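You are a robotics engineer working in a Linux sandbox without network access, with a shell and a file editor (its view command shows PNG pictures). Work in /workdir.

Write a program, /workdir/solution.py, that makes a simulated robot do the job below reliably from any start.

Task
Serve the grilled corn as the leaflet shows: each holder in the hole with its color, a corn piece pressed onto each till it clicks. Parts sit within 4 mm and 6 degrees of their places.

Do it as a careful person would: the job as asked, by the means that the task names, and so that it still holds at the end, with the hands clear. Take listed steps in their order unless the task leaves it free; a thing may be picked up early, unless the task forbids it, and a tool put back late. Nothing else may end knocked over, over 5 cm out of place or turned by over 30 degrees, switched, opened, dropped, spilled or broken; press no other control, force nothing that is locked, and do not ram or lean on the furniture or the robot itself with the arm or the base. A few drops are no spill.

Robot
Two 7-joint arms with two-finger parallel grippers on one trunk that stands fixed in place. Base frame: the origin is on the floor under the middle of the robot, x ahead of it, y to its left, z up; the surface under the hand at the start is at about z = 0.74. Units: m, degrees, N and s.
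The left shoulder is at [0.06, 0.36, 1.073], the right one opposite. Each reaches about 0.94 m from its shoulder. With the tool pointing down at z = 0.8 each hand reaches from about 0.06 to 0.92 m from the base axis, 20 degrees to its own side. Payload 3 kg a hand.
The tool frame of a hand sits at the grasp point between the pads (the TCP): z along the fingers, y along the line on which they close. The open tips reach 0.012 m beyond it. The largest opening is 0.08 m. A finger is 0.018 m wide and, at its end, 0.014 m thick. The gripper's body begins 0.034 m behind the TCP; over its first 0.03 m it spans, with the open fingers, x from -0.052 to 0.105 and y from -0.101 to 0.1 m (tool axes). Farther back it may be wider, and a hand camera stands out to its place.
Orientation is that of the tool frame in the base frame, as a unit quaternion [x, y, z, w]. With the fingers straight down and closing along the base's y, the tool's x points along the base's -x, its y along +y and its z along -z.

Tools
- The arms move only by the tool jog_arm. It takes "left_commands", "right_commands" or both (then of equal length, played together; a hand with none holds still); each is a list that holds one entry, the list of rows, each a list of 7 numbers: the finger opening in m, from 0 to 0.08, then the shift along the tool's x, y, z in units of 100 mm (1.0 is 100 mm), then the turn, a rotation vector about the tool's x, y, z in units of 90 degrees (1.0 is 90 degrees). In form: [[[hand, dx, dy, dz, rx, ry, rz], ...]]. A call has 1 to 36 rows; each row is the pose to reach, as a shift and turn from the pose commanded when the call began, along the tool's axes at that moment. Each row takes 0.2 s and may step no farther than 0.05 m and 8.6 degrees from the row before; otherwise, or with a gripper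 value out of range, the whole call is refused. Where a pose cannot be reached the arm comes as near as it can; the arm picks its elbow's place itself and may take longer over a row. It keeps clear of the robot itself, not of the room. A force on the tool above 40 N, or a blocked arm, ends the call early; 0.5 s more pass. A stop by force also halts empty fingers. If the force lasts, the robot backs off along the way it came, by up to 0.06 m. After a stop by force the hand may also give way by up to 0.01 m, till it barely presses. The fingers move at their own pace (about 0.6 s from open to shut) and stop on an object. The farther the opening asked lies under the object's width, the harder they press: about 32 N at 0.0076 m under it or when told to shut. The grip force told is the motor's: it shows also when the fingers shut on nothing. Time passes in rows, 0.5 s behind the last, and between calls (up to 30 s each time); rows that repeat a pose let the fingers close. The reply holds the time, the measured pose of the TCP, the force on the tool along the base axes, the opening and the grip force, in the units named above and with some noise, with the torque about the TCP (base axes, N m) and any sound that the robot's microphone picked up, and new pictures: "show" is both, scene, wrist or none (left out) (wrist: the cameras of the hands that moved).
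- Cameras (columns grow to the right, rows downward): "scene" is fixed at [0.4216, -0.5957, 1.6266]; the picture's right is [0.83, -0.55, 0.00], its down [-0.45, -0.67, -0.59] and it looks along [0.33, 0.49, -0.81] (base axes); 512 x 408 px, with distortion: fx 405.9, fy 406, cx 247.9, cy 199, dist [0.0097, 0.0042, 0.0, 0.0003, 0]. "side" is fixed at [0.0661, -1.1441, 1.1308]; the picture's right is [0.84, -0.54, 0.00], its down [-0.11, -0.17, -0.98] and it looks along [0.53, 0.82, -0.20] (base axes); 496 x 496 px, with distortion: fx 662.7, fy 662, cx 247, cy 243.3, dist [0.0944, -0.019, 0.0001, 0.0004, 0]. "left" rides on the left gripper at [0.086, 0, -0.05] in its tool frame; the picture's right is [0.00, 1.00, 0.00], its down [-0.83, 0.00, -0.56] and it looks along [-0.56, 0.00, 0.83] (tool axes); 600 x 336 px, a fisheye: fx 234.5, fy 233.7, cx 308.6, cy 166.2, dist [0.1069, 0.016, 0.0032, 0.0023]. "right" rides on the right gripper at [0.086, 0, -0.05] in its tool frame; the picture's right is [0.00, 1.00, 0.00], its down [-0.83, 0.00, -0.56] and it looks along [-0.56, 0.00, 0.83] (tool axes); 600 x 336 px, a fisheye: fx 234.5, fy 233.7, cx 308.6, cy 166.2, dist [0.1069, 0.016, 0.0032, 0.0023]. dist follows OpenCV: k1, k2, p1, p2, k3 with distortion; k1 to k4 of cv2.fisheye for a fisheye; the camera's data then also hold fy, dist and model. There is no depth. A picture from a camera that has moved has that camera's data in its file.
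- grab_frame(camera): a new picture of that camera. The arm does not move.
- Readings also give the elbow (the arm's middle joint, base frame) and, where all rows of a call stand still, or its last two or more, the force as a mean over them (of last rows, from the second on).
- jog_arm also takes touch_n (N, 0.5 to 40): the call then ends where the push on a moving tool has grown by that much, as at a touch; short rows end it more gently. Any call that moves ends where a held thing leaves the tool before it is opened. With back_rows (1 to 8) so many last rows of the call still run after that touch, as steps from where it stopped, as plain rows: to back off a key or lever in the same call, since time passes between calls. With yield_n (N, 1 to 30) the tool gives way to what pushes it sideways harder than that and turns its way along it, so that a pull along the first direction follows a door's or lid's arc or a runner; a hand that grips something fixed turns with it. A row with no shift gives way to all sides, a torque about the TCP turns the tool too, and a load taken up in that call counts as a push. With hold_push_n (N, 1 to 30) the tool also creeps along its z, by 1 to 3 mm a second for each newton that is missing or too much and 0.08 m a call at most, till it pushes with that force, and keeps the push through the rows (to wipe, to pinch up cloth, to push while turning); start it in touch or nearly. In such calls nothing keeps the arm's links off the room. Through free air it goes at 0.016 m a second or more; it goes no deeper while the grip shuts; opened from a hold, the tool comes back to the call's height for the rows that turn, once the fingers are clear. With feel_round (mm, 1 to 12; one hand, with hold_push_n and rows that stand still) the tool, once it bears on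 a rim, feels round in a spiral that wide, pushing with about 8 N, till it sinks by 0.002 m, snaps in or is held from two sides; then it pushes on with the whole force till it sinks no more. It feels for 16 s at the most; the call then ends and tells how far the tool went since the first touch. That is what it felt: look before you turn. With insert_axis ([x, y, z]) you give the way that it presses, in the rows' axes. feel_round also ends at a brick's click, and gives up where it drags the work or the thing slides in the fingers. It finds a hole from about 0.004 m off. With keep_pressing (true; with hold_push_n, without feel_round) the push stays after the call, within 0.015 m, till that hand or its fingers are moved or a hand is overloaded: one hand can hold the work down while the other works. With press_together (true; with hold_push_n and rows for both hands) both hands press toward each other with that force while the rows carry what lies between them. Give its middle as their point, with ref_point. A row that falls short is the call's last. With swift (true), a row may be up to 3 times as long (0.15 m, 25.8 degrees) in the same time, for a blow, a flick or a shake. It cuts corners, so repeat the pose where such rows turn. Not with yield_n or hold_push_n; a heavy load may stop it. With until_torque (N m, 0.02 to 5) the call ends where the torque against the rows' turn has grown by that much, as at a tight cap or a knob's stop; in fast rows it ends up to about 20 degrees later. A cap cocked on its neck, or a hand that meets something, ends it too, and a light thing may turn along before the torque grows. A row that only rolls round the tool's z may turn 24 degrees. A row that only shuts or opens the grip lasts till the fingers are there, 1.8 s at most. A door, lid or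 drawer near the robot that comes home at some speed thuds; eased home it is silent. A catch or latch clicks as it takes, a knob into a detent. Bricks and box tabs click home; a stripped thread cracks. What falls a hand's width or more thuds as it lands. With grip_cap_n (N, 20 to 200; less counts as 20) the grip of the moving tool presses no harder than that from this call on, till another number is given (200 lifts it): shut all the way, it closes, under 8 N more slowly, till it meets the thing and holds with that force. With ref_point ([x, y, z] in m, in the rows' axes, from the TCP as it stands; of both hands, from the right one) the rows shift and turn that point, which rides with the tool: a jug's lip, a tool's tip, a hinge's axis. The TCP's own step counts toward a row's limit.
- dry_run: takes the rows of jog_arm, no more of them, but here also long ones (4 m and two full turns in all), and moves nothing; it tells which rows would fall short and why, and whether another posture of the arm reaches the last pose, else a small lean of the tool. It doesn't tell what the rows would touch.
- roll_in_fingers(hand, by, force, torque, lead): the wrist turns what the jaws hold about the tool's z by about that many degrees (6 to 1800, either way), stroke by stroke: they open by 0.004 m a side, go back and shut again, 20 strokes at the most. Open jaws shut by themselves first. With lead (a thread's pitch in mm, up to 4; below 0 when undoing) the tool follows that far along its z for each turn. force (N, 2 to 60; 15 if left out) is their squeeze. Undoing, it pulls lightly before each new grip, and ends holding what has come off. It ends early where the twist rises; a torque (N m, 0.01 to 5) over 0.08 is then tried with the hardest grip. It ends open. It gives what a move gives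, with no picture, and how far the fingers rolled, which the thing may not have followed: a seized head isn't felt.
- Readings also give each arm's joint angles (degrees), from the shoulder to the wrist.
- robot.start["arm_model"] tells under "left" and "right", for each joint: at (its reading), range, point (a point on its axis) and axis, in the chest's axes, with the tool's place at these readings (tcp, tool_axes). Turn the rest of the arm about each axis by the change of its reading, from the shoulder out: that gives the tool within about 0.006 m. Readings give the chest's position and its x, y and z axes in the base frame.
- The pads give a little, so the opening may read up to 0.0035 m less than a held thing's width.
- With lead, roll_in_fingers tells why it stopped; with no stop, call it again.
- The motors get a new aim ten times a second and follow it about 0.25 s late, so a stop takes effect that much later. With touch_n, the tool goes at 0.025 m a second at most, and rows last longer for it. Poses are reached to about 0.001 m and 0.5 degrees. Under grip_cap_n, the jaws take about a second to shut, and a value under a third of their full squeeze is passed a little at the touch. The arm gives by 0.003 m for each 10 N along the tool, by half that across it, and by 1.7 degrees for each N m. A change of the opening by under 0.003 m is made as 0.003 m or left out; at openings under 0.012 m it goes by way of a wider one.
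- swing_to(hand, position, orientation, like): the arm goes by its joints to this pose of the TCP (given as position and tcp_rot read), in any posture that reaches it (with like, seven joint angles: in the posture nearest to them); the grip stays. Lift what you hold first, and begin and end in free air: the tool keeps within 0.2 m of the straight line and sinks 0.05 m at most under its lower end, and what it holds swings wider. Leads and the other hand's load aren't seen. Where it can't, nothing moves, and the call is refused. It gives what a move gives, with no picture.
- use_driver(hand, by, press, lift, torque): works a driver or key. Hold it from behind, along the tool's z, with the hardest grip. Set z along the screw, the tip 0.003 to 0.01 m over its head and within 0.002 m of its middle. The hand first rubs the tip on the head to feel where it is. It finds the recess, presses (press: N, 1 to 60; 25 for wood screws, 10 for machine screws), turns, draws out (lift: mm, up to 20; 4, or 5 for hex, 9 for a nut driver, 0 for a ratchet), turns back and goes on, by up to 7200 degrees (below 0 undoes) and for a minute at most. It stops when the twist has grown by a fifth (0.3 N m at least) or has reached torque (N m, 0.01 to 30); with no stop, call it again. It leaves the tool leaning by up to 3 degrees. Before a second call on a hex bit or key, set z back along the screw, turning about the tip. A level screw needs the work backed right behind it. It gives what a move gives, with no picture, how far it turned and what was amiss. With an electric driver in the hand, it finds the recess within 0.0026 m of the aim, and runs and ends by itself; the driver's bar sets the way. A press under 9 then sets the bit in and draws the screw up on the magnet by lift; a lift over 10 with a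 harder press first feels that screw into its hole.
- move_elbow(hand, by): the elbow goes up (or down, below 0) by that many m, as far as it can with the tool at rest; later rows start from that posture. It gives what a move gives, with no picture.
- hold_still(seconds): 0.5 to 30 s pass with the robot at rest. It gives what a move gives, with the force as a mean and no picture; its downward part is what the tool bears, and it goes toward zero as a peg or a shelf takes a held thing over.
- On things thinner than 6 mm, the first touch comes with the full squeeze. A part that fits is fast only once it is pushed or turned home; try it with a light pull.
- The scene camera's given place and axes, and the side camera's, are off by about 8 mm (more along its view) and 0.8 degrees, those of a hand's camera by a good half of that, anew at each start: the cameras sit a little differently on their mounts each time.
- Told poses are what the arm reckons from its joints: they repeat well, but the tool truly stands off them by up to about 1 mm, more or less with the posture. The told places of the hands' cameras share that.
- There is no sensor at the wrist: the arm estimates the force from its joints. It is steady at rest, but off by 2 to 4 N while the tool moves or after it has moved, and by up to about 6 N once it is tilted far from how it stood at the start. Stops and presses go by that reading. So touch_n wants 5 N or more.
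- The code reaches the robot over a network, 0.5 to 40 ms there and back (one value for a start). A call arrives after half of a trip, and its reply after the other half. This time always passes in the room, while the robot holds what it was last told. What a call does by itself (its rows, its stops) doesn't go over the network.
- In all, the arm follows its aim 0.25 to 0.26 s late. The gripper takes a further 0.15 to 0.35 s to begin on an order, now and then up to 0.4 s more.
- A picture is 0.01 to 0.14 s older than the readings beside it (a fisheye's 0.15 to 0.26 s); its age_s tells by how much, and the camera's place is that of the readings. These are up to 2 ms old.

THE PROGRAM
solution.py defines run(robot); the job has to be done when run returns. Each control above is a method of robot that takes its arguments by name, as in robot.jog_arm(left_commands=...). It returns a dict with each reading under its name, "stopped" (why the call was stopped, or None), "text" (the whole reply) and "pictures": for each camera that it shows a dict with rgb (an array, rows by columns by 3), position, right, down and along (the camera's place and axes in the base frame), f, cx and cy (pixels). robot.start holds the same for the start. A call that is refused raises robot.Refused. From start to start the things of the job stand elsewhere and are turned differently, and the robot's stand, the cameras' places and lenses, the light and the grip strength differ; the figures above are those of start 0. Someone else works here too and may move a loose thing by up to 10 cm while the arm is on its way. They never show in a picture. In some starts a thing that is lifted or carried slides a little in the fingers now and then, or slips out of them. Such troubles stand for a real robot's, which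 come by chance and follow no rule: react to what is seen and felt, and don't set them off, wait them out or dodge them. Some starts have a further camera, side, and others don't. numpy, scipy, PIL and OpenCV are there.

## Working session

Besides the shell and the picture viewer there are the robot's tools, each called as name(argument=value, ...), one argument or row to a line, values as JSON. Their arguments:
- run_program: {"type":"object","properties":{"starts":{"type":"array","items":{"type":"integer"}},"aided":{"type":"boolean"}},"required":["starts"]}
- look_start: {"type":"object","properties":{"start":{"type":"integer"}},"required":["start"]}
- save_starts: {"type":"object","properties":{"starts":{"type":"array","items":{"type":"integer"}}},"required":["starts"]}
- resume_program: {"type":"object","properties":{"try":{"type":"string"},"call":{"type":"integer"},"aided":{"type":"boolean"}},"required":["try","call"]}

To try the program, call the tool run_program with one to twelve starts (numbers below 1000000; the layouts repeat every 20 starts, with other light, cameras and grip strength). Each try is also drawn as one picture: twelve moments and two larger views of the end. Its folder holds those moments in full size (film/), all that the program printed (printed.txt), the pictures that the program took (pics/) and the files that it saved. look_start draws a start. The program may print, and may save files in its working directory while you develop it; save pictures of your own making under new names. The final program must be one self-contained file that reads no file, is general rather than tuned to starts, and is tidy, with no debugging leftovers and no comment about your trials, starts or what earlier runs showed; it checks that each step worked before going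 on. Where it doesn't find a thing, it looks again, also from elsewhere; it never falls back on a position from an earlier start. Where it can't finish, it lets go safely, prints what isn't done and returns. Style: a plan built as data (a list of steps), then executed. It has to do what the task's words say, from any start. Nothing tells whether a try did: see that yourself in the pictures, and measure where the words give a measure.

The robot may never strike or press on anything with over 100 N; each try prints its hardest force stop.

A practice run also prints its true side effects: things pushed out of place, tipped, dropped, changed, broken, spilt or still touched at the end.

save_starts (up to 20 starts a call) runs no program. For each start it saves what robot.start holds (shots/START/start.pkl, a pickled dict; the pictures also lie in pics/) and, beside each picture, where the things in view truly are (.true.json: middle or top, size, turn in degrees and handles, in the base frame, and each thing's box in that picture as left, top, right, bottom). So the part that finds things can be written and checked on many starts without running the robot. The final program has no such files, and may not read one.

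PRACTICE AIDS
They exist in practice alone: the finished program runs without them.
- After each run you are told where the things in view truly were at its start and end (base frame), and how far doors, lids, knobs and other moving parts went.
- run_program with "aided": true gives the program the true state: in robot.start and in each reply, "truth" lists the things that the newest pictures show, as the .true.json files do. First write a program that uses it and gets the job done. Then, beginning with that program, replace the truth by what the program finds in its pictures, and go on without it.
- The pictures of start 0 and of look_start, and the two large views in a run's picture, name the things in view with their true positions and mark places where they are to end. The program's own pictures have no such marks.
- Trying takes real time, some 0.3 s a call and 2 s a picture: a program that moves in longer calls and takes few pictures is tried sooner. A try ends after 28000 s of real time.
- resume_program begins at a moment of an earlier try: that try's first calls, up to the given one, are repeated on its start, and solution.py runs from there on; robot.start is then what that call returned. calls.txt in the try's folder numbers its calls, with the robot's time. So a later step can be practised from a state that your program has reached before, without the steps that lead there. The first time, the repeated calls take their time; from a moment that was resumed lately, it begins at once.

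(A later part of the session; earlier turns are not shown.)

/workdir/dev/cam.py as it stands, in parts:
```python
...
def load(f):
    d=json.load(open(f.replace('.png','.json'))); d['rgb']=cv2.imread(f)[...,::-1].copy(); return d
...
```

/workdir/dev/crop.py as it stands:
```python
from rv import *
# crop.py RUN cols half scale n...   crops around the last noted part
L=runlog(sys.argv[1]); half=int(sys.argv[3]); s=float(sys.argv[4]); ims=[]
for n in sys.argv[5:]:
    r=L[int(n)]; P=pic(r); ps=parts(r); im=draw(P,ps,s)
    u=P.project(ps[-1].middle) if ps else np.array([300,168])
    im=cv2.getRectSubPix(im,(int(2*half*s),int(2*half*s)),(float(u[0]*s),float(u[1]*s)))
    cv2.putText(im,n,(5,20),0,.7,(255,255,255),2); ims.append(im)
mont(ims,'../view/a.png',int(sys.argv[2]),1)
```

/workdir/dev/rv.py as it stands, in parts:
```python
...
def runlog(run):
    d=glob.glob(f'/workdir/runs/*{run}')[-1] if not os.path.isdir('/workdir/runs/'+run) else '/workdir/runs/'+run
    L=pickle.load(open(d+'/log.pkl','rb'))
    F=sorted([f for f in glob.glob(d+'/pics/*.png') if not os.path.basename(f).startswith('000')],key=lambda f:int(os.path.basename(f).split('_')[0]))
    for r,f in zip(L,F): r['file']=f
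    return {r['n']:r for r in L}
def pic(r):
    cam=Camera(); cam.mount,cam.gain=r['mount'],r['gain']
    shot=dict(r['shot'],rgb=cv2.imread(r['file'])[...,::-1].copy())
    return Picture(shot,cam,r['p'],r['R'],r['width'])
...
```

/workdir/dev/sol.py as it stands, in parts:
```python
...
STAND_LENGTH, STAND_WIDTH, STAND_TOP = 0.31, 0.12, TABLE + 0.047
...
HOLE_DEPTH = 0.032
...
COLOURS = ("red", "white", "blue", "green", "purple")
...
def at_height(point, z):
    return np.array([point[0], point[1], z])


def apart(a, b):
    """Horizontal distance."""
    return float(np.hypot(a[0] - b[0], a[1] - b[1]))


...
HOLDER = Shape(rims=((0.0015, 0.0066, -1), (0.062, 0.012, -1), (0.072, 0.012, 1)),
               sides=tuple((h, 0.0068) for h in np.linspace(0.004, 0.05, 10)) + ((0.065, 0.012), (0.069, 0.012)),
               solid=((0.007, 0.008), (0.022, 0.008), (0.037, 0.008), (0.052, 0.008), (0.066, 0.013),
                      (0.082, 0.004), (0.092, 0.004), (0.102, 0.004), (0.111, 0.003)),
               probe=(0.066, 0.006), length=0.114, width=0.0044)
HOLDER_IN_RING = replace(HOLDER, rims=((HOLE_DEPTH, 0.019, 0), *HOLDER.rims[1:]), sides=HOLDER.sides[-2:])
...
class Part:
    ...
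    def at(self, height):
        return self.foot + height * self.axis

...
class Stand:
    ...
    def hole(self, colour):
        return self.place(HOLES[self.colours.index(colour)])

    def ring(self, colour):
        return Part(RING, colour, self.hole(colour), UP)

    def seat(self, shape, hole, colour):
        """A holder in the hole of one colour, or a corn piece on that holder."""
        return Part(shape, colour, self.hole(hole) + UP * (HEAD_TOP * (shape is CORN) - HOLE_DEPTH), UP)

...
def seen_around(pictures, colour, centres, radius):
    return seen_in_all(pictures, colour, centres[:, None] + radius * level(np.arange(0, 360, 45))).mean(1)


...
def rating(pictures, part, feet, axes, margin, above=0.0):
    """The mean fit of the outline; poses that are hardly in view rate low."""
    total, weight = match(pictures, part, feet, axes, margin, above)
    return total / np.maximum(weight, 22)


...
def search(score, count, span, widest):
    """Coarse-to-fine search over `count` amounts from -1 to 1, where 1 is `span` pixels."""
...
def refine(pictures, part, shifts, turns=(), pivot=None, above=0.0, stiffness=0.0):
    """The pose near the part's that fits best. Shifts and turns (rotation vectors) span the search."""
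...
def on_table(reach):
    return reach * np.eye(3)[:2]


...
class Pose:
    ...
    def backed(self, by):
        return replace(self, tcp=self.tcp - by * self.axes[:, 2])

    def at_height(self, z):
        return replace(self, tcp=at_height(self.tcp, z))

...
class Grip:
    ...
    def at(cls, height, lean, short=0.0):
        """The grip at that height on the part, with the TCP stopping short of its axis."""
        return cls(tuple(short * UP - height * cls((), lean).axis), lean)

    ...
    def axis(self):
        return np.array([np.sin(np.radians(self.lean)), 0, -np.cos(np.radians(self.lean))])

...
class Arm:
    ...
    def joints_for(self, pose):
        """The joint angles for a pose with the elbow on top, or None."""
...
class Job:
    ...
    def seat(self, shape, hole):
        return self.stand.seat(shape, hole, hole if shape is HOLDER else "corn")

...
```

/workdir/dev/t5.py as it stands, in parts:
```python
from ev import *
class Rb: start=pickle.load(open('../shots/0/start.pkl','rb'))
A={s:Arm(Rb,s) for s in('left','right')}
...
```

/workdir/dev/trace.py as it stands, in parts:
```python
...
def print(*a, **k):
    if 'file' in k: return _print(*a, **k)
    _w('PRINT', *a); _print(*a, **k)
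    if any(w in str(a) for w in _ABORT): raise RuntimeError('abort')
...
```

```bash
cd /workdir/runs; grep -B5 -A10 "left the\|slipped out" 015_start43/trace.txt | cut -c1-170; echo; grep -B5 -A1 "feel" 015_start26/trace.txt 015_start51/trace.txt -h | cut -c1-170; grep -h "held" 015_*/trace.txt | awk '{for(i=1;i<=NF;i++) if($i=="NOM"){print $0}}' | python3 -c "
import sys,re
for l in sys.stdin:
    v=[float(x) for x in re.search(r'NOM err \[(.*?)\]',l).group(1).split()]
    if abs(v[2])>4 or abs(v[0])>3 or abs(v[1])>3: print(l.strip()[:170])"
```

```text
  462 #276   sight corn@[ 460.  -244.3  765.5] L163 sc 1.00 err [ 1.  -0.3  1.5] tilt 90/90 shift [ 2.2 -2.   0. ]
  462 #276   ends 1 0.49
  462 #276 TRANSFER left corn lean 65 pick yaw -17 pitch -25 -> None [450. -60. 776.] 
  483 #284   sight corn@[ 457.5 -242.1  765.5] L163 sc 1.00 err [-1.5  1.9  1.5] tilt 90/90 shift [-2.5  2.2  0. ]
  489 #287   there corn@[ 458.  -242.   765.5] L163 sc 0.66 err [-1.   2.   1.5] tilt 90/90 [0.5 0.1 0. ]
  492 #289    !! the part slipped out of the fingers [ 440.8 -237.4  808.8]
  492 #289 PRINT fetch: the part slipped out of the fingers
  536 #312   seated corn@[564.9 -78.6 864.9] sc -0.97 err [-64.1 -52.6  -0.1] tilt 0/0 shift [-1.1 -4.9  0. ] 0.19
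  536 #312 again [616.7  37.9 786.9] 77.4 
            corn@[ 458.7 -231.8  765.5] L163 sc 0.82 err [-0.3  1.2  1.5] tilt 90/90
  546 #316   sight corn@[ 457.1 -232.9  765.5] L163 sc 1.00 err [-1.9  0.1  1.5] tilt 90/90 shift [-1.5 -1.1  0. ]
  546 #316   ends -1 -0.05
  546 #316 TRANSFER left corn lean 65 pick yaw -17 pitch -25 -> None [450. -60. 776.] 
  563 #324   sight corn@[ 457.6 -231.9  765.5] L162 sc 1.00 err [-1.4  1.1  1.5] tilt 90/90 shift [0.4 1.  0. ]
  568 #327   there corn@[ 457.7 -231.8  765.5] L162 sc 0.68 err [-1.3  1.2  1.5] tilt 90/90 [0.1 0.1 0. ]
  584 #336   setdown [0.2 0.3 2.9] [-1.2, -0.8, 4.4] (True,)
  587 #338 TRANSFER right corn lean 0 pick yaw 38 pitch 0 -> red [566.  -73.7 864.9] 
  601 #345   sight corn@[449.5 -58.3 776. ] sc 0.99 err [-0.5 -0.3  0. ] tilt 0/0 shift [-0.5  1.7  0. ]
  606 #348   there corn@[448.8 -58.8 776. ] sc 0.98 err [-1.2 -0.8  0. ] tilt 0/0 [-0.7 -0.6  0. ]
  610 #350    !! the part slipped out of the fingers [449.3 -58.2 831.6]
  610 #350 PRINT fetch: the part slipped out of the fingers
  651 #371   seated corn@[563.7 -78.9 864.9] sc -0.95 err [-65.3 -52.9  -0.1] tilt 0/0 shift [-2.  -5.3  0. ] 0.07
  651 #371 again [616.4  38.  786.9] 77.4 
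            corn@[450.2 -57.4 778. ] sc 0.96 err [-0.8  0.6  2. ] tilt 0/0
  651 #371 TRANSFER right corn lean 0 pick yaw 38 pitch 0 -> red [565.7 -73.6 864.9] 
  670 #379   sight corn@[448.5 -58.9 778. ] sc 0.90 err [-2.5 -0.9  2. ] tilt 0/0 shift [-1.7 -1.5  0. ]
  676 #384   there corn@[449.8 -58.5 778. ] sc 0.98 err [-1.2 -0.5  2. ] tilt 0/0 [1.3 0.4 0. ]
  684 #390   held corn@[565.1 -73.9 950.1] sc 0.93 err [-1.9 -0.9  2.1] tilt 0/1 dfoot [ 0.  -0.  -0.6] dlean 0.5 NOM err [-1.6 -0.7  1.5] tilt 0/0 yaw 29
  684 #390   seated red@[565.7 -73.4 811.9] sc 0.72 err [-0.3  0.6 -0.1] tilt 0/0 shift [-0.   0.2  0. ] 0.95
  691 #392   touch [0.1 0.2 3.9] [-1.2, 1.5, 0.9] ()
  693 #393   press [1.3 1.  2.5] [-2.7, -0.4, 21.1] (1,)

  137 #86   sight green@[697.8 357.3 801. ] sc 0.85 err [-0.2 -0.7  0. ] tilt 0/0 shift [-1.2  0.3  0. ]
  141 #89   there green@[699.6 357.2 801. ] sc 0.83 err [ 1.6 -0.8  0. ] tilt 0/0 [ 1.8 -0.1  0. ]
  149 #95   held green@[641.6  49.2 896.2] sc 0.94 err [ 0.6 -0.8 -0.8] tilt 0/0 dfoot [ 0.4 -0.8  1. ] dlean -0.2 NOM err [ 1.2 -0.2  0.2] tilt 0/0 yaw -28
  149 #95   mark green@[641.8  50.3 787.4] sc 1.00 err [-0.4 -1.2  0.4] shift [-1.  -0.1  0. ]
  153 #99   insert [-0.2 -0.6 30.2] [-0.4, -0.3, 1.8] ()
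  160 #100   feel [ 1.4  0.3 -1.8] [-0.2, 0.2, 1.6] ()
  163 #103   seated green@[642.1  50.1 812.4] sc 0.73 err [-0.9 -0.9  0.4] tilt 0/0 shift [-0.6 -0.2  0. ] 0.95
--
  104 #62   sight green@[764.9 332.7 801. ] sc 0.87 err [-0.1  0.7  0. ] tilt 0/0 shift [-1.8  0.4  0. ]
  108 #65   there green@[767.5 332.4 801. ] sc 0.83 err [2.5 0.4 0. ] tilt 0/0 [ 2.7 -0.3  0. ]
  116 #71   held green@[713.2 -14.4 896.9] sc 0.94 err [ 1.2  0.6 -2.1] tilt 0/0 dfoot [0.4 0.8 1.1] dlean -0.2 NOM err [ 1.4 -0.2 -1. ] tilt 0/0 yaw 0
  116 #71   mark green@[713.8 -15.1 787.8] sc 1.00 err [-0.8  1.4  0.8] shift [-0.4  0.6  0. ]
  120 #75   insert [ 0.1 -0.1 29.3] [1.2, -0.9, -0.2] ()
  125 #76   feel [ 2.7  0.1 -2.6] [1.1, 0.3, 0.0] ()
  128 #79   seated green@[714.  -14.9 812.8] sc 0.73 err [-1.   1.1  0.8] tilt 0/0 shift [-0.1  0.8  0. ] 0.91
98 #57   held purple@[745.4 -51.4 889.9] sc 0.49 err [ 0.4  0.6 15.9] tilt 1/2 dfoot [4.  0.3 6.8] dlean -2.0 NOM err [ 1.1 -0.2 23.2] tilt 1/0 yaw -31
134 #70   held purple@[744.  -51.7 889.1] sc 0.46 err [-2.   2.3 16.1] tilt 3/2 dfoot [4.2 0.2 8.1] dlean -1.8 NOM err [-1.   1.5 24.7] tilt 3/0 yaw -31
156 #83   held purple@[652.1 328.2 841.2] sc 0.40 err [-2.9 -0.8 16.2] tilt 2/4 dfoot [ 7.2 -0.9  9.1] dlean -3.8 NOM err [-0.9  0.6 26.4] tilt 2/0 yaw 12
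162 #88   held purple@[654.8 329.2 836.4] sc 0.89 err [0.8 0.2 1.4] tilt 1/0 dfoot [ 2.1 -0.1 14.9] dlean 0.0 NOM err [ 0.8  0.3 16.4] tilt 1/0 yaw 12
174 #111   held blue@[599.6  37.3 887.7] sc 0.42 err [ 1.6  0.3 13.7] tilt 0/3 dfoot [-4.3  0.6 10. ] dlean 2.8 NOM err [-0.1  0.1 23.8] tilt 0/0 yaw -16
211 #125   held blue@[596.6  40.4 887.8] sc 0.52 err [-1.4  1.4 13.8] tilt 3/2 dfoot [-2.9  0.3  9.2] dlean 1.9 NOM err [-2.5  1.4 23. ] tilt 3/0 yaw -16
249 #139   held blue@[600.3 285.6 838.7] sc 0.90 err [-0.7  0.6  0.7] tilt 2/2 dfoot [-4.4  0.3 12.1] dlean 2.3 NOM err [-2.5  0.6 12.9] tilt 2/0 yaw -8
```

```bash
cd /workdir/runs; grep -B7 -A100 "not seen" 015_start40/trace.txt | grep -v "^     .*corn@\|sight\|there\|touch\|press" | cut -c1-170 | head -60; echo;  grep -B7 -A3 "not seen" 015_start51/trace.txt | cut -c1-170; tail -32 015_start51/trace.txt | head -14| cut -c1-170; tail -12 015_start51/joints.txt
```

```text
  101 #62 TRANSFER left white lean -8 pick yaw -25 pitch -8 -> white [ 689.8 -114.3  812.3] 
  119 #74   held white@[ 688.1 -115.6  895.7] sc 0.88 err [ 1.1 -1.6 -1.3] tilt 0/1 dfoot [ 1.3 -0.7  1.1] dlean -0.6 NOM err [ 1.9 -1.4  0. ] tilt 0/0 yaw -37
  119 #74   mark white@[ 689.6 -114.4  787.3] sc 1.00 err [ 0.6 -0.9  0.3] shift [-0.2 -0.   0. ]
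  124 #78   insert [ 0.5 -0.5 -1.5] [-0.1, 0.7, -1.5] ()
  127 #81   seated white@[ 689.8 -114.1  812.3] sc 0.79 err [-0.2 -1.1  0.3] tilt 0/0 shift [-0.   0.3  0. ] 0.33
  127 #81 PRINT deliver: the part is not seen at its place
  142 #88   seated white@[ 690.3 -114.3  812.3] sc 0.85 err [ 0.3 -1.3  0.3] tilt 0/0 shift [0.4 0.  0. ] 0.82
  169 #104 again [703.2 -50.7 787.3] 55.6 
            red@[647.4 355.4 801. ] sc 0.73 err [-1.6  0.4  0. ] tilt 0/0 
            blue@[653.5 235.1 801. ] sc 0.92 err [-0.5  0.1  0. ] tilt 0/0 
            purple@[710.7 297.7 801. ] sc 0.95 err [-0.3 -0.3  0. ] tilt 0/0
  169 #104 TRANSFER left purple lean 0 pick yaw -5 pitch 0 -> purple [750.4  62.4 812.3] 
  188 #116   held purple@[750.7  61.8 899.1] sc 0.97 err [-0.3 -0.2  1.1] tilt 0/0 dfoot [-0.1 -0.7 -0.8] dlean -0.1 NOM err [-0.2  0.5  0.3] tilt 0/0 yaw -23
  188 #116   mark purple@[750.8  62.  787.3] sc 1.00 err [-0.6 -0.6  0.3] shift [ 0.3 -0.4  0. ]
  193 #118   insert [ 0.5 -0.1  0.3] [0.8, 0.3, -1.1] ()
  196 #121   seated purple@[751.1  62.4 812.3] sc 0.73 err [ 0.1 -0.6  0.3] tilt 0/0 shift [ 0.7 -0.   0. ] 0.94
  196 #121 TRANSFER left red lean 0 pick yaw -0 pitch 0 -> red [ 614.8 -135.6  812.3] 
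  215 #134   held red@[ 614.9 -135.6  897.5] sc 0.94 err [-0.1 -0.6  0.5] tilt 0/0 dfoot [-0.  -0.8 -0.5] dlean -0.1 NOM err [0.3 0.  0. ] tilt 0/0 yaw -42
  215 #134   mark red@[ 614.2 -135.4  787.3] sc 0.99 err [ 0.5 -1.4  0.3] shift [-0.6  0.2  0. ]
  221 #138   insert [ 0.4 -0.3  0.3] [-1.4, 0.5, -1.1] ()
  224 #141   seated red@[ 614.5 -135.3  812.3] sc 0.68 err [ 0.5 -0.3  0.3] tilt 0/0 shift [-0.3  0.3  0. ] 0.95
  224 #141 TRANSFER left blue lean 0 pick yaw -12 pitch 0 -> blue [682.6 -36.6 812.3] 
  240 #153   held blue@[682.7 -37.5 897.8] sc 0.97 err [-0.3 -0.5  0.8] tilt 0/0 dfoot [-0.3 -0.5 -0.5] dlean 0.2 NOM err [-0.2  0.1  0.3] tilt 0/0 yaw -33
  240 #153   mark blue@[682.4 -36.5 787.3] sc 1.00 err [-0.2 -0.9  0.3] shift [-0.2  0.   0. ]
  246 #157   insert [ 0.4 -0.4  0.3] [0.1, 0.8, -2.6] ()
  249 #160   seated blue@[682.7 -36.3 812.3] sc 0.73 err [ 0.7 -0.3  0.3] tilt 0/0 shift [0.1 0.2 0. ] 0.95
  249 #160 TRANSFER right corn lean -8 pick yaw 18 pitch -8 -> purple [750.4  62.4 865.3] 
  266 #169 PRINT deliver: the place is out of reach with this grip
  276 #175 PRINT deliver: the place is out of reach with this grip
  298 #183   held corn@[ 785.8 -324.1  828.3] sc 0.89 err [-0.2 -0.1 -1.7] tilt 1/1 dfoot [-0.6  0.   0.1] dlean 1.0 NOM err [-0.2  0.  -1.7] tilt 1/0 yaw 18
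  307 #187   setdown [ 0.9 -0.1 -0. ] [-1.7, -3.1, -0.9] (True,)
  309 #189 TRANSFER right corn lean -8 pick yaw 18 pitch -8 -> purple [750.6  62.2 865.3] 
  320 #197    !! the part slipped out of the fingers [ 788.5 -326.2  833.7]
  320 #197 PRINT fetch: the part slipped out of the fingers
  368 #222   seated corn@[ 687.6 -121.1  865.3] sc -0.99 err [ 35.6 202.9  85.3] tilt 0/0 shift [-2.1 -6.5  0. ] 0.85
  368 #222   seated corn@[747.3  66.1 865.3] sc -1.00 err [-38.7 392.1  85.3] tilt 0/0 shift [-3.1  4.   0. ] 0.01
  368 #222   seated corn@[763.1 -16.7 865.3] sc -0.99 err [-22.9 309.3  85.3] tilt 0/0 shift [ 5.4 -1.   0. ] 0.00
  368 #222   seated corn@[676.  -33.1 865.3] sc -1.00 err [ 24.  290.9  85.3] tilt 0/0 shift [-6.5  3.7  0. ] 0.03
  368 #222   seated corn@[ 616.7 -139.3  865.3] sc -0.97 err [-35.3 184.7  85.3] tilt 0/0 shift [ 2.2 -3.5  0. ] 0.01
  368 #222 again [703.1 -51.  787.3] 55.5 
  368 #222 TRANSFER right corn lean -8 pick yaw 18 pitch -8 -> purple [750.4  62.1 865.3] 
  400 #232 PRINT deliver: the place is out of reach with this grip
  408 #237 PRINT deliver: the place is out of reach with this grip
  427 #244   held corn@[ 786.1 -325.8  828.5] sc 0.91 err [-0.9  0.2 -1.5] tilt 0/0 dfoot [-0.2  0.  -0.5] dlean 0.4 NOM err [-0.8  0.3 -2.1] tilt 0/0 yaw 18
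  435 #246   setdown [0.1 0.5 0.6] [0.6, -1.9, -1.0] (True,)
  437 #248 TRANSFER right corn lean -8 pick yaw 18 pitch -8 -> purple [750.5  62.4 865.3] 
  450 #258 PRINT deliver: the place is out of reach with this grip
  459 #263 PRINT deliver: the place is out of reach with this grip
  467 #266   held corn@[ 788.8 -326.4  828.6] sc 0.92 err [-1.2 -0.4 -1.4] tilt 0/0 dfoot [-0.2 -0.  -0.3] dlean 0.4 NOM err [-1.1 -0.2 -1.8] tilt 0/0 yaw 18
  474 #268   setdown [ 0.1 -0.5  0.5] [0.7, -1.6, 1.2] (True,)
  477 #270 TRANSFER right corn lean 0 pick yaw 3 pitch 0 -> green [757.9 -15.4 865.3] 
  493 #281   held corn@[756.8 -15.7 950.1] sc 0.89 err [ 0.8  0.3 -2.9] tilt 0/0 dfoot [-0.3  0.   0.5] dlean -0.3 NOM err [ 0.3  0.2 -2.4] tilt 0/0 yaw 26
  493 #281   seated green@[758.  -16.2 812.3] sc 0.74 err [ 1.  -1.2  0.3] tilt 0/0 shift [ 0.2 -0.9  0. ] 0.95
  509 #290   seated corn@[757.5 -16.  865.3] sc 1.00 err [-0.5 -1.   0.3] tilt 0/0 shift [-0.3 -0.6  0. ] 0.00
  509 #290 TRANSFER right corn lean 0 pick yaw 3 pitch 0 -> blue [682.7 -36.7 865.3] 
  531 #306   held corn@[682.4 -36.3 950.4] sc 0.89 err [ 0.4  0.7 -1.6] tilt 0/0 dfoot [ 0.1  0.  -0.2] dlean 0.2 NOM err [ 0.6  0.9 -1.8] tilt 0/0 yaw 27
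  531 #306   seated blue@[682.7 -36.4 812.3] sc 0.72 err [ 0.7 -0.4  0.3] tilt 0/0 shift [-0.   0.3  0. ] 0.95
  546 #313   seated corn@[683.  -37.  865.3] sc 0.91 err [ 1.  -1.   0.3] tilt 0/0 shift [ 0.2 -0.3  0. ] 0.00
  546 #313 TRANSFER right corn lean 0 pick yaw -3 pitch 0 -> white [ 690.1 -114.5  865.3] 
  566 #327   held corn@[ 689.6 -114.4  949.6] sc 0.86 err [ 0.6  0.6 -2.4] tilt 0/0 dfoot [0.5 0.  0.6] dlean -0.3 NOM err [ 0.8  0.8 -1.8] tilt 0/0 yaw 51

  156 #101 TRANSFER left white lean 0 pick yaw -12 pitch 0 -> white [598.8 -48.7 812.8] 
  160 #104   sight white@[760.2 213.1 801. ] sc 0.80 err [0.2 1.1 0. ] tilt 0/0 shift [-0.8  1.4  0. ]
  164 #107   there white@[760.6 212.9 801. ] sc 0.34 err [0.6 0.9 0. ] tilt 0/0 [ 0.4 -0.2  0. ]
  172 #113   held white@[599.2 -47.9 898.6] sc 0.84 err [0.2 0.1 0.6] tilt 0/1 dfoot [ 1.2 -0.2 -0.8] dlean -0.8 NOM err [ 0.5 -0.2 -0.2] tilt 0/0 yaw -67
  172 #113   mark white@[599.2 -48.9 787.8] sc 1.00 err [0.  0.7 0.8] shift [ 0.4 -0.2  0. ]
  178 #117   insert [-0.2  0.2 -0.2] [0.6, -0.3, 0.0] ()
  180 #120   seated white@[599.4 -48.8 812.8] sc 0.75 err [-0.6  0.2  0.8] tilt 0/0 shift [ 0.6 -0.1  0. ] 0.34
  180 #120 PRINT deliver: the part is not seen at its place
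  197 #129   seated white@[599.3 -48.6 812.8] sc 0.84 err [-0.7  0.4  0.8] tilt 0/0 shift [0.5 0.2 0. ] 0.65
  220 #142 again [649.6  -8.3 787.8] 16.0 
            corn@[ 488.7 -385.9  765.5] L100 sc 0.98 err [-0.3  1.1  1.5] tilt 90/90 
    self.fly(arm, goal)
    ~~~~~~~~^^^^^^^^^^^
  File "solution.py", line 1001, in fly
    arm.move(pose)
    ~~~~~~~~^^^^^^
  File "solution.py", line 771, in move
    raise Trouble(f"the {self.side} arm falls short of a pose")
<run_path>.Trouble: the left arm falls short of a pose

During handling of the above exception, another exception occurred:

Traceback (most recent call last):
  File "solution.py", line 1454, in run
    try: _run(robot)
261 l [ 479 -333  941] y-80 p-25 [ 58  45   0  78  15  35 -33] [ 21  12 124]
262 l [ 480 -332  846] y-80 p-25 [ 56  54   2  77  16  27 -35] [ 23  10 119]
263 l [ 480 -332  846] y-80 p-25 [ 56  54   2  77  16  27 -35] [ 23  10 119]
264 l [ 480 -337  838] y-80 p-25 [ 56  56   3  75  16  27 -35] [ 23  10 118]
265 l [ 485 -367  769] y-80 p-25 [ 58  72   2  56  14  30 -32] [ 23   8 109]
266 l [ 485 -367  769] y-80 p-25 [ 58  72   2  56  14  30 -32] [ 23   8 109]
267 l [ 485 -367  769] y-80 p-25 [ 58  72   2  56  14  30 -32] [ 23   8 109]
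268 l [ 485 -366  808] y-80 p-25 [ 58  66   2  60  13  31 -32] [ 23   9 113]
269 l [ 486 -367  991] y-80 p-25 [ 58  50   0  63  13  45 -28] [ 21  11 121]
270 l [ 491 -320  992] y-95 p-3 [ 58  66  -2  26   4  86 -38] [ 23   9 113]
271 l [ 490 -317  991] y-96 p-2 [ 58  66  -2  26   4  86 -39] [ 23   9 113]
272 l [ 490 -314  991] y-96 p-1 [ 58  66  -3  26   3  87 -39] [ 23   9 113]
```

```bash
cd /workdir/runs; grep -E "TRANSFER|PRINT|ends" 015_start51/trace.txt | tail -6 | cut -c1-170; cd ../dev; python3 crop.py 015_start34 4 110 2 50 57 70 88; cp ../view/a.png ../view/b.png; python3 crop.py 015_start40 3 110 2.5 81 88 121; python3 - <<'E'
import cv2,numpy as np
a=cv2.imread('../view/b.png'); b=cv2.imread('../view/a.png'); w=max(a.shape[1],b.shape[1])
p=lambda x:np.pad(x,((0,0),(0,w-x.shape[1]),(0,0)))
cv2.imwrite('../view/a.png',np.vstack([p(a),p(b)]))
E
```

```text
  285 #183 TRANSFER right corn lean 0 pick yaw 9 pitch 0 -> green [714.2 -15.9 865.8] 
  320 #205 TRANSFER right corn lean 0 pick yaw 2 pitch 0 -> blue [642.7  15.7 865.8] 
  355 #229 TRANSFER right corn lean 0 pick yaw -4 pitch 0 -> white [598.8 -48.8 865.8] 
  401 #255   ends -1 -0.08
  401 #255 TRANSFER left corn lean 65 pick yaw -80 pitch -25 -> None [ 510. -180.  776.] 
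  434 #272 PRINT deliver: the left arm falls short of a pose
```

View /workdir/view/a.png

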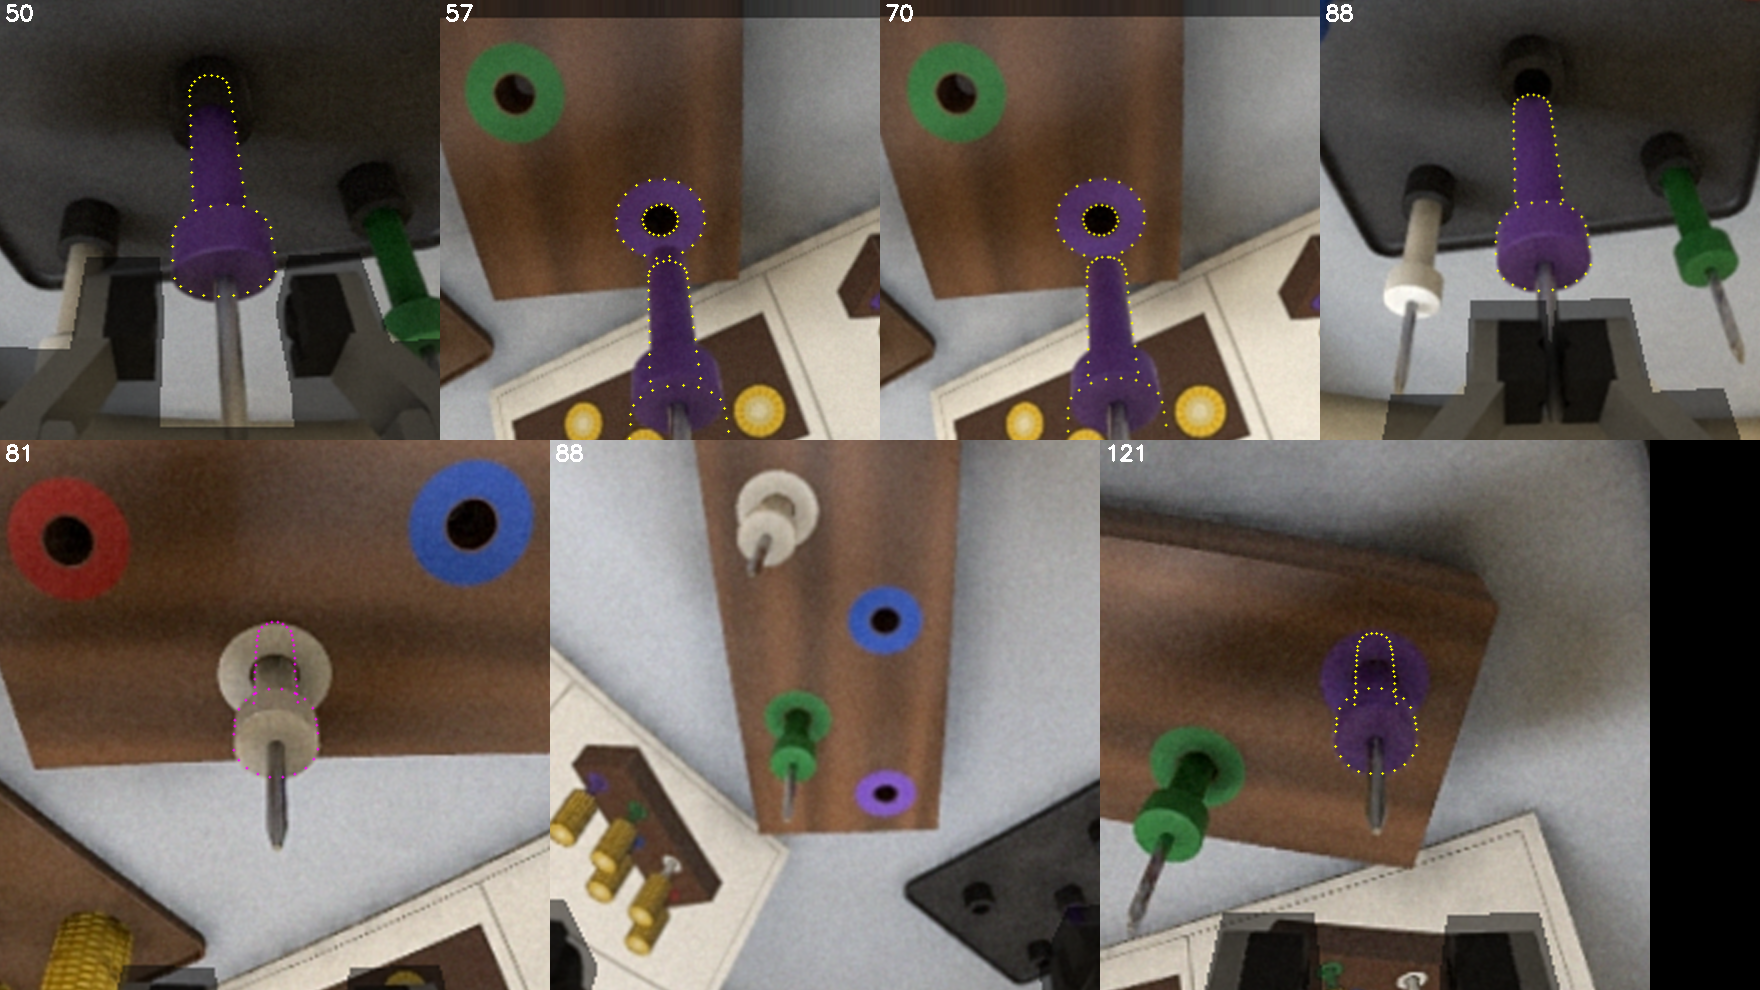

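```bash
cd /workdir/dev; cat > t18.py <<'E'
from rv import *
R=[]
for s in (7,26,32,40,41,45,49,51):
    L=runlog(f'015_start{s}')
    for k,r in L.items():
        if 'file' not in r or not any(n[0] in('seated','mark') for n in r['notes']): continue
        ts=[t for t in r['truth'] if 'stand' in t['name']]
        if not ts: continue
        st=Stand(at_height(ts[0]['centre'],STAND_TOP),ts[0]['yaw'],COLOURS); P=pic(r)
        for h in COLOURS:
            H=st.hole(h)
            if apart(H,r['p'])>.075 or any('piece' in t['name'] and apart(t['centre'],H)<.065 and t['centre'][2]<.9 for t in r['truth']): continue
            th=[t for t in r['truth'] if h+' corn' in t['name']]
            if th and apart(th[0]['centre'],H)<.01 and th[0]['centre'][2]>.82: continue
            filled=bool(th) and apart(th[0]['centre'],H)<.01
            a=refine([P],replace(st.seat(HOLDER,h,h),shape=HOLDER_IN_RING),on_table(.004)); b=refine([P],st.ring(h),on_table(.004))
            c=seen_around([P],h,a.at(HOLE_DEPTH)[None],.004)[0]
            head=rating([P],replace(a,shape=replace(HOLDER,rims=HOLDER.rims[1:],sides=HOLDER.sides[-2:])),a.foot[None],a.axis[None],3.)[0]
            R.append((filled,h,a.score,b.score,c,head,s,k))
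for f in (True,False):
  for h in COLOURS:
    A=np.array([r[2:] for r in R if r[0]==f and r[1]==h])
    if len(A): print(f,h,len(A),'holder',np.percentile(A[:,0],[0,50,100]),'ring',np.percentile(A[:,1],[0,50,100]),'centre',np.percentile(A[:,2],[0,50,100]),'head',np.percentile(A[:,3],[0,50,100]),'diff',np.percentile(A[:,0]-A[:,1],[0,100]))
class Rb: start=pickle.load(open('../shots/0/start.pkl','rb'))
arm=Arm(Rb,'left'); rng=np.random.default_rng(0); A=[]
for i in range(3000):
    p=Pose(np.array([rng.uniform(.4,.9),rng.uniform(-.4,.5),rng.uniform(.78,1.05)]),rng.uniform(-180,180),rng.uniform(-43,68)); j=arm.joints_for(p)
    if j is not None: A.append((np.linalg.norm(p.backed(.207).tcp-arm.shoulder),j[3]))
A=np.array(A)
for d in np.arange(.66,.8,.01): m=abs(A[:,0]-d)<.005; print('%.2f'%d,np.percentile(A[m,1],[0,10,50,90,100]) if m.any() else '')
print(arm.model['point'],arm.model['tcp'],arm.limits)
E
python3 t18.py
```

```text
True red 16 holder [0.68 0.72 0.75] ring [0.46 0.58 0.62] centre [0.82 0.95 0.95] head [0.52 0.6  0.66] diff [0.1  0.24]
True white 17 holder [0.74 0.8  0.86] ring [0.68 0.77 0.92] centre [0.34 0.51 0.94] head [0.64 0.76 0.85] diff [-0.08  0.11]
True blue 18 holder [0.72 0.72 0.78] ring [0.57 0.58 0.6 ] centre [0.95 0.95 0.95] head [0.6  0.61 0.71] diff [0.13 0.2 ]
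True green 16 holder [0.71 0.73 0.76] ring [0.57 0.58 0.62] centre [0.89 0.95 0.95] head [0.58 0.61 0.68] diff [0.12 0.18]
True purple 15 holder [0.71 0.72 0.74] ring [0.57 0.58 0.62] centre [0.92 0.95 0.95] head [0.58 0.61 0.64] diff [0.11 0.16]
False blue 3 holder [0.27 0.31 0.34] ring [1. 1. 1.] centre [0. 0. 0.] head [-0.35 -0.27 -0.24] diff [-0.73 -0.66]
0.66 [ 76.78  91.8   99.55 101.8  102.77]
0.67 [79.56 93.21 97.59 99.16 99.9 ]
0.68 [83.01 88.8  94.08 96.41 97.73]
0.69 [62.75 81.05 91.06 93.66 94.47]
0.70 [75.62 82.36 88.54 90.6  91.69]
0.71 [68.62 78.87 85.2  87.84 88.8 ]
0.72 [62.03 75.57 80.88 84.55 85.28]
0.73 [52.24 72.09 78.27 81.7  82.11]
0.74 [52.78 62.64 74.66 77.21 78.45]
0.75 [46.12 61.67 69.43 72.86 74.54]
0.76 [37.38 59.85 66.   69.26 70.6 ]
0.77 [37.76 49.8  60.58 63.97 65.23]
0.78 [41.09 50.67 56.53 59.73 61.39]
0.79 [32.13 39.03 49.19 53.56 54.56]
0.80 [27.5  32.72 44.33 46.12 46.81]
[[0.06 0.36 1.07]
 [0.06 0.36 1.07]
 [0.12 0.35 1.38]
 [0.2  0.33 1.37]
 [0.55 0.24 1.2 ]
 [0.55 0.24 1.2 ]
 [0.63 0.21 1.1 ]] [0.63 0.21 1.  ] [[-164.  164.]
 [ -99.   99.]
 [-164.  164.]
 [   6.  174.]
 [-164.  164.]
 [ -33.  179.]
 [-209.  119.]]
```

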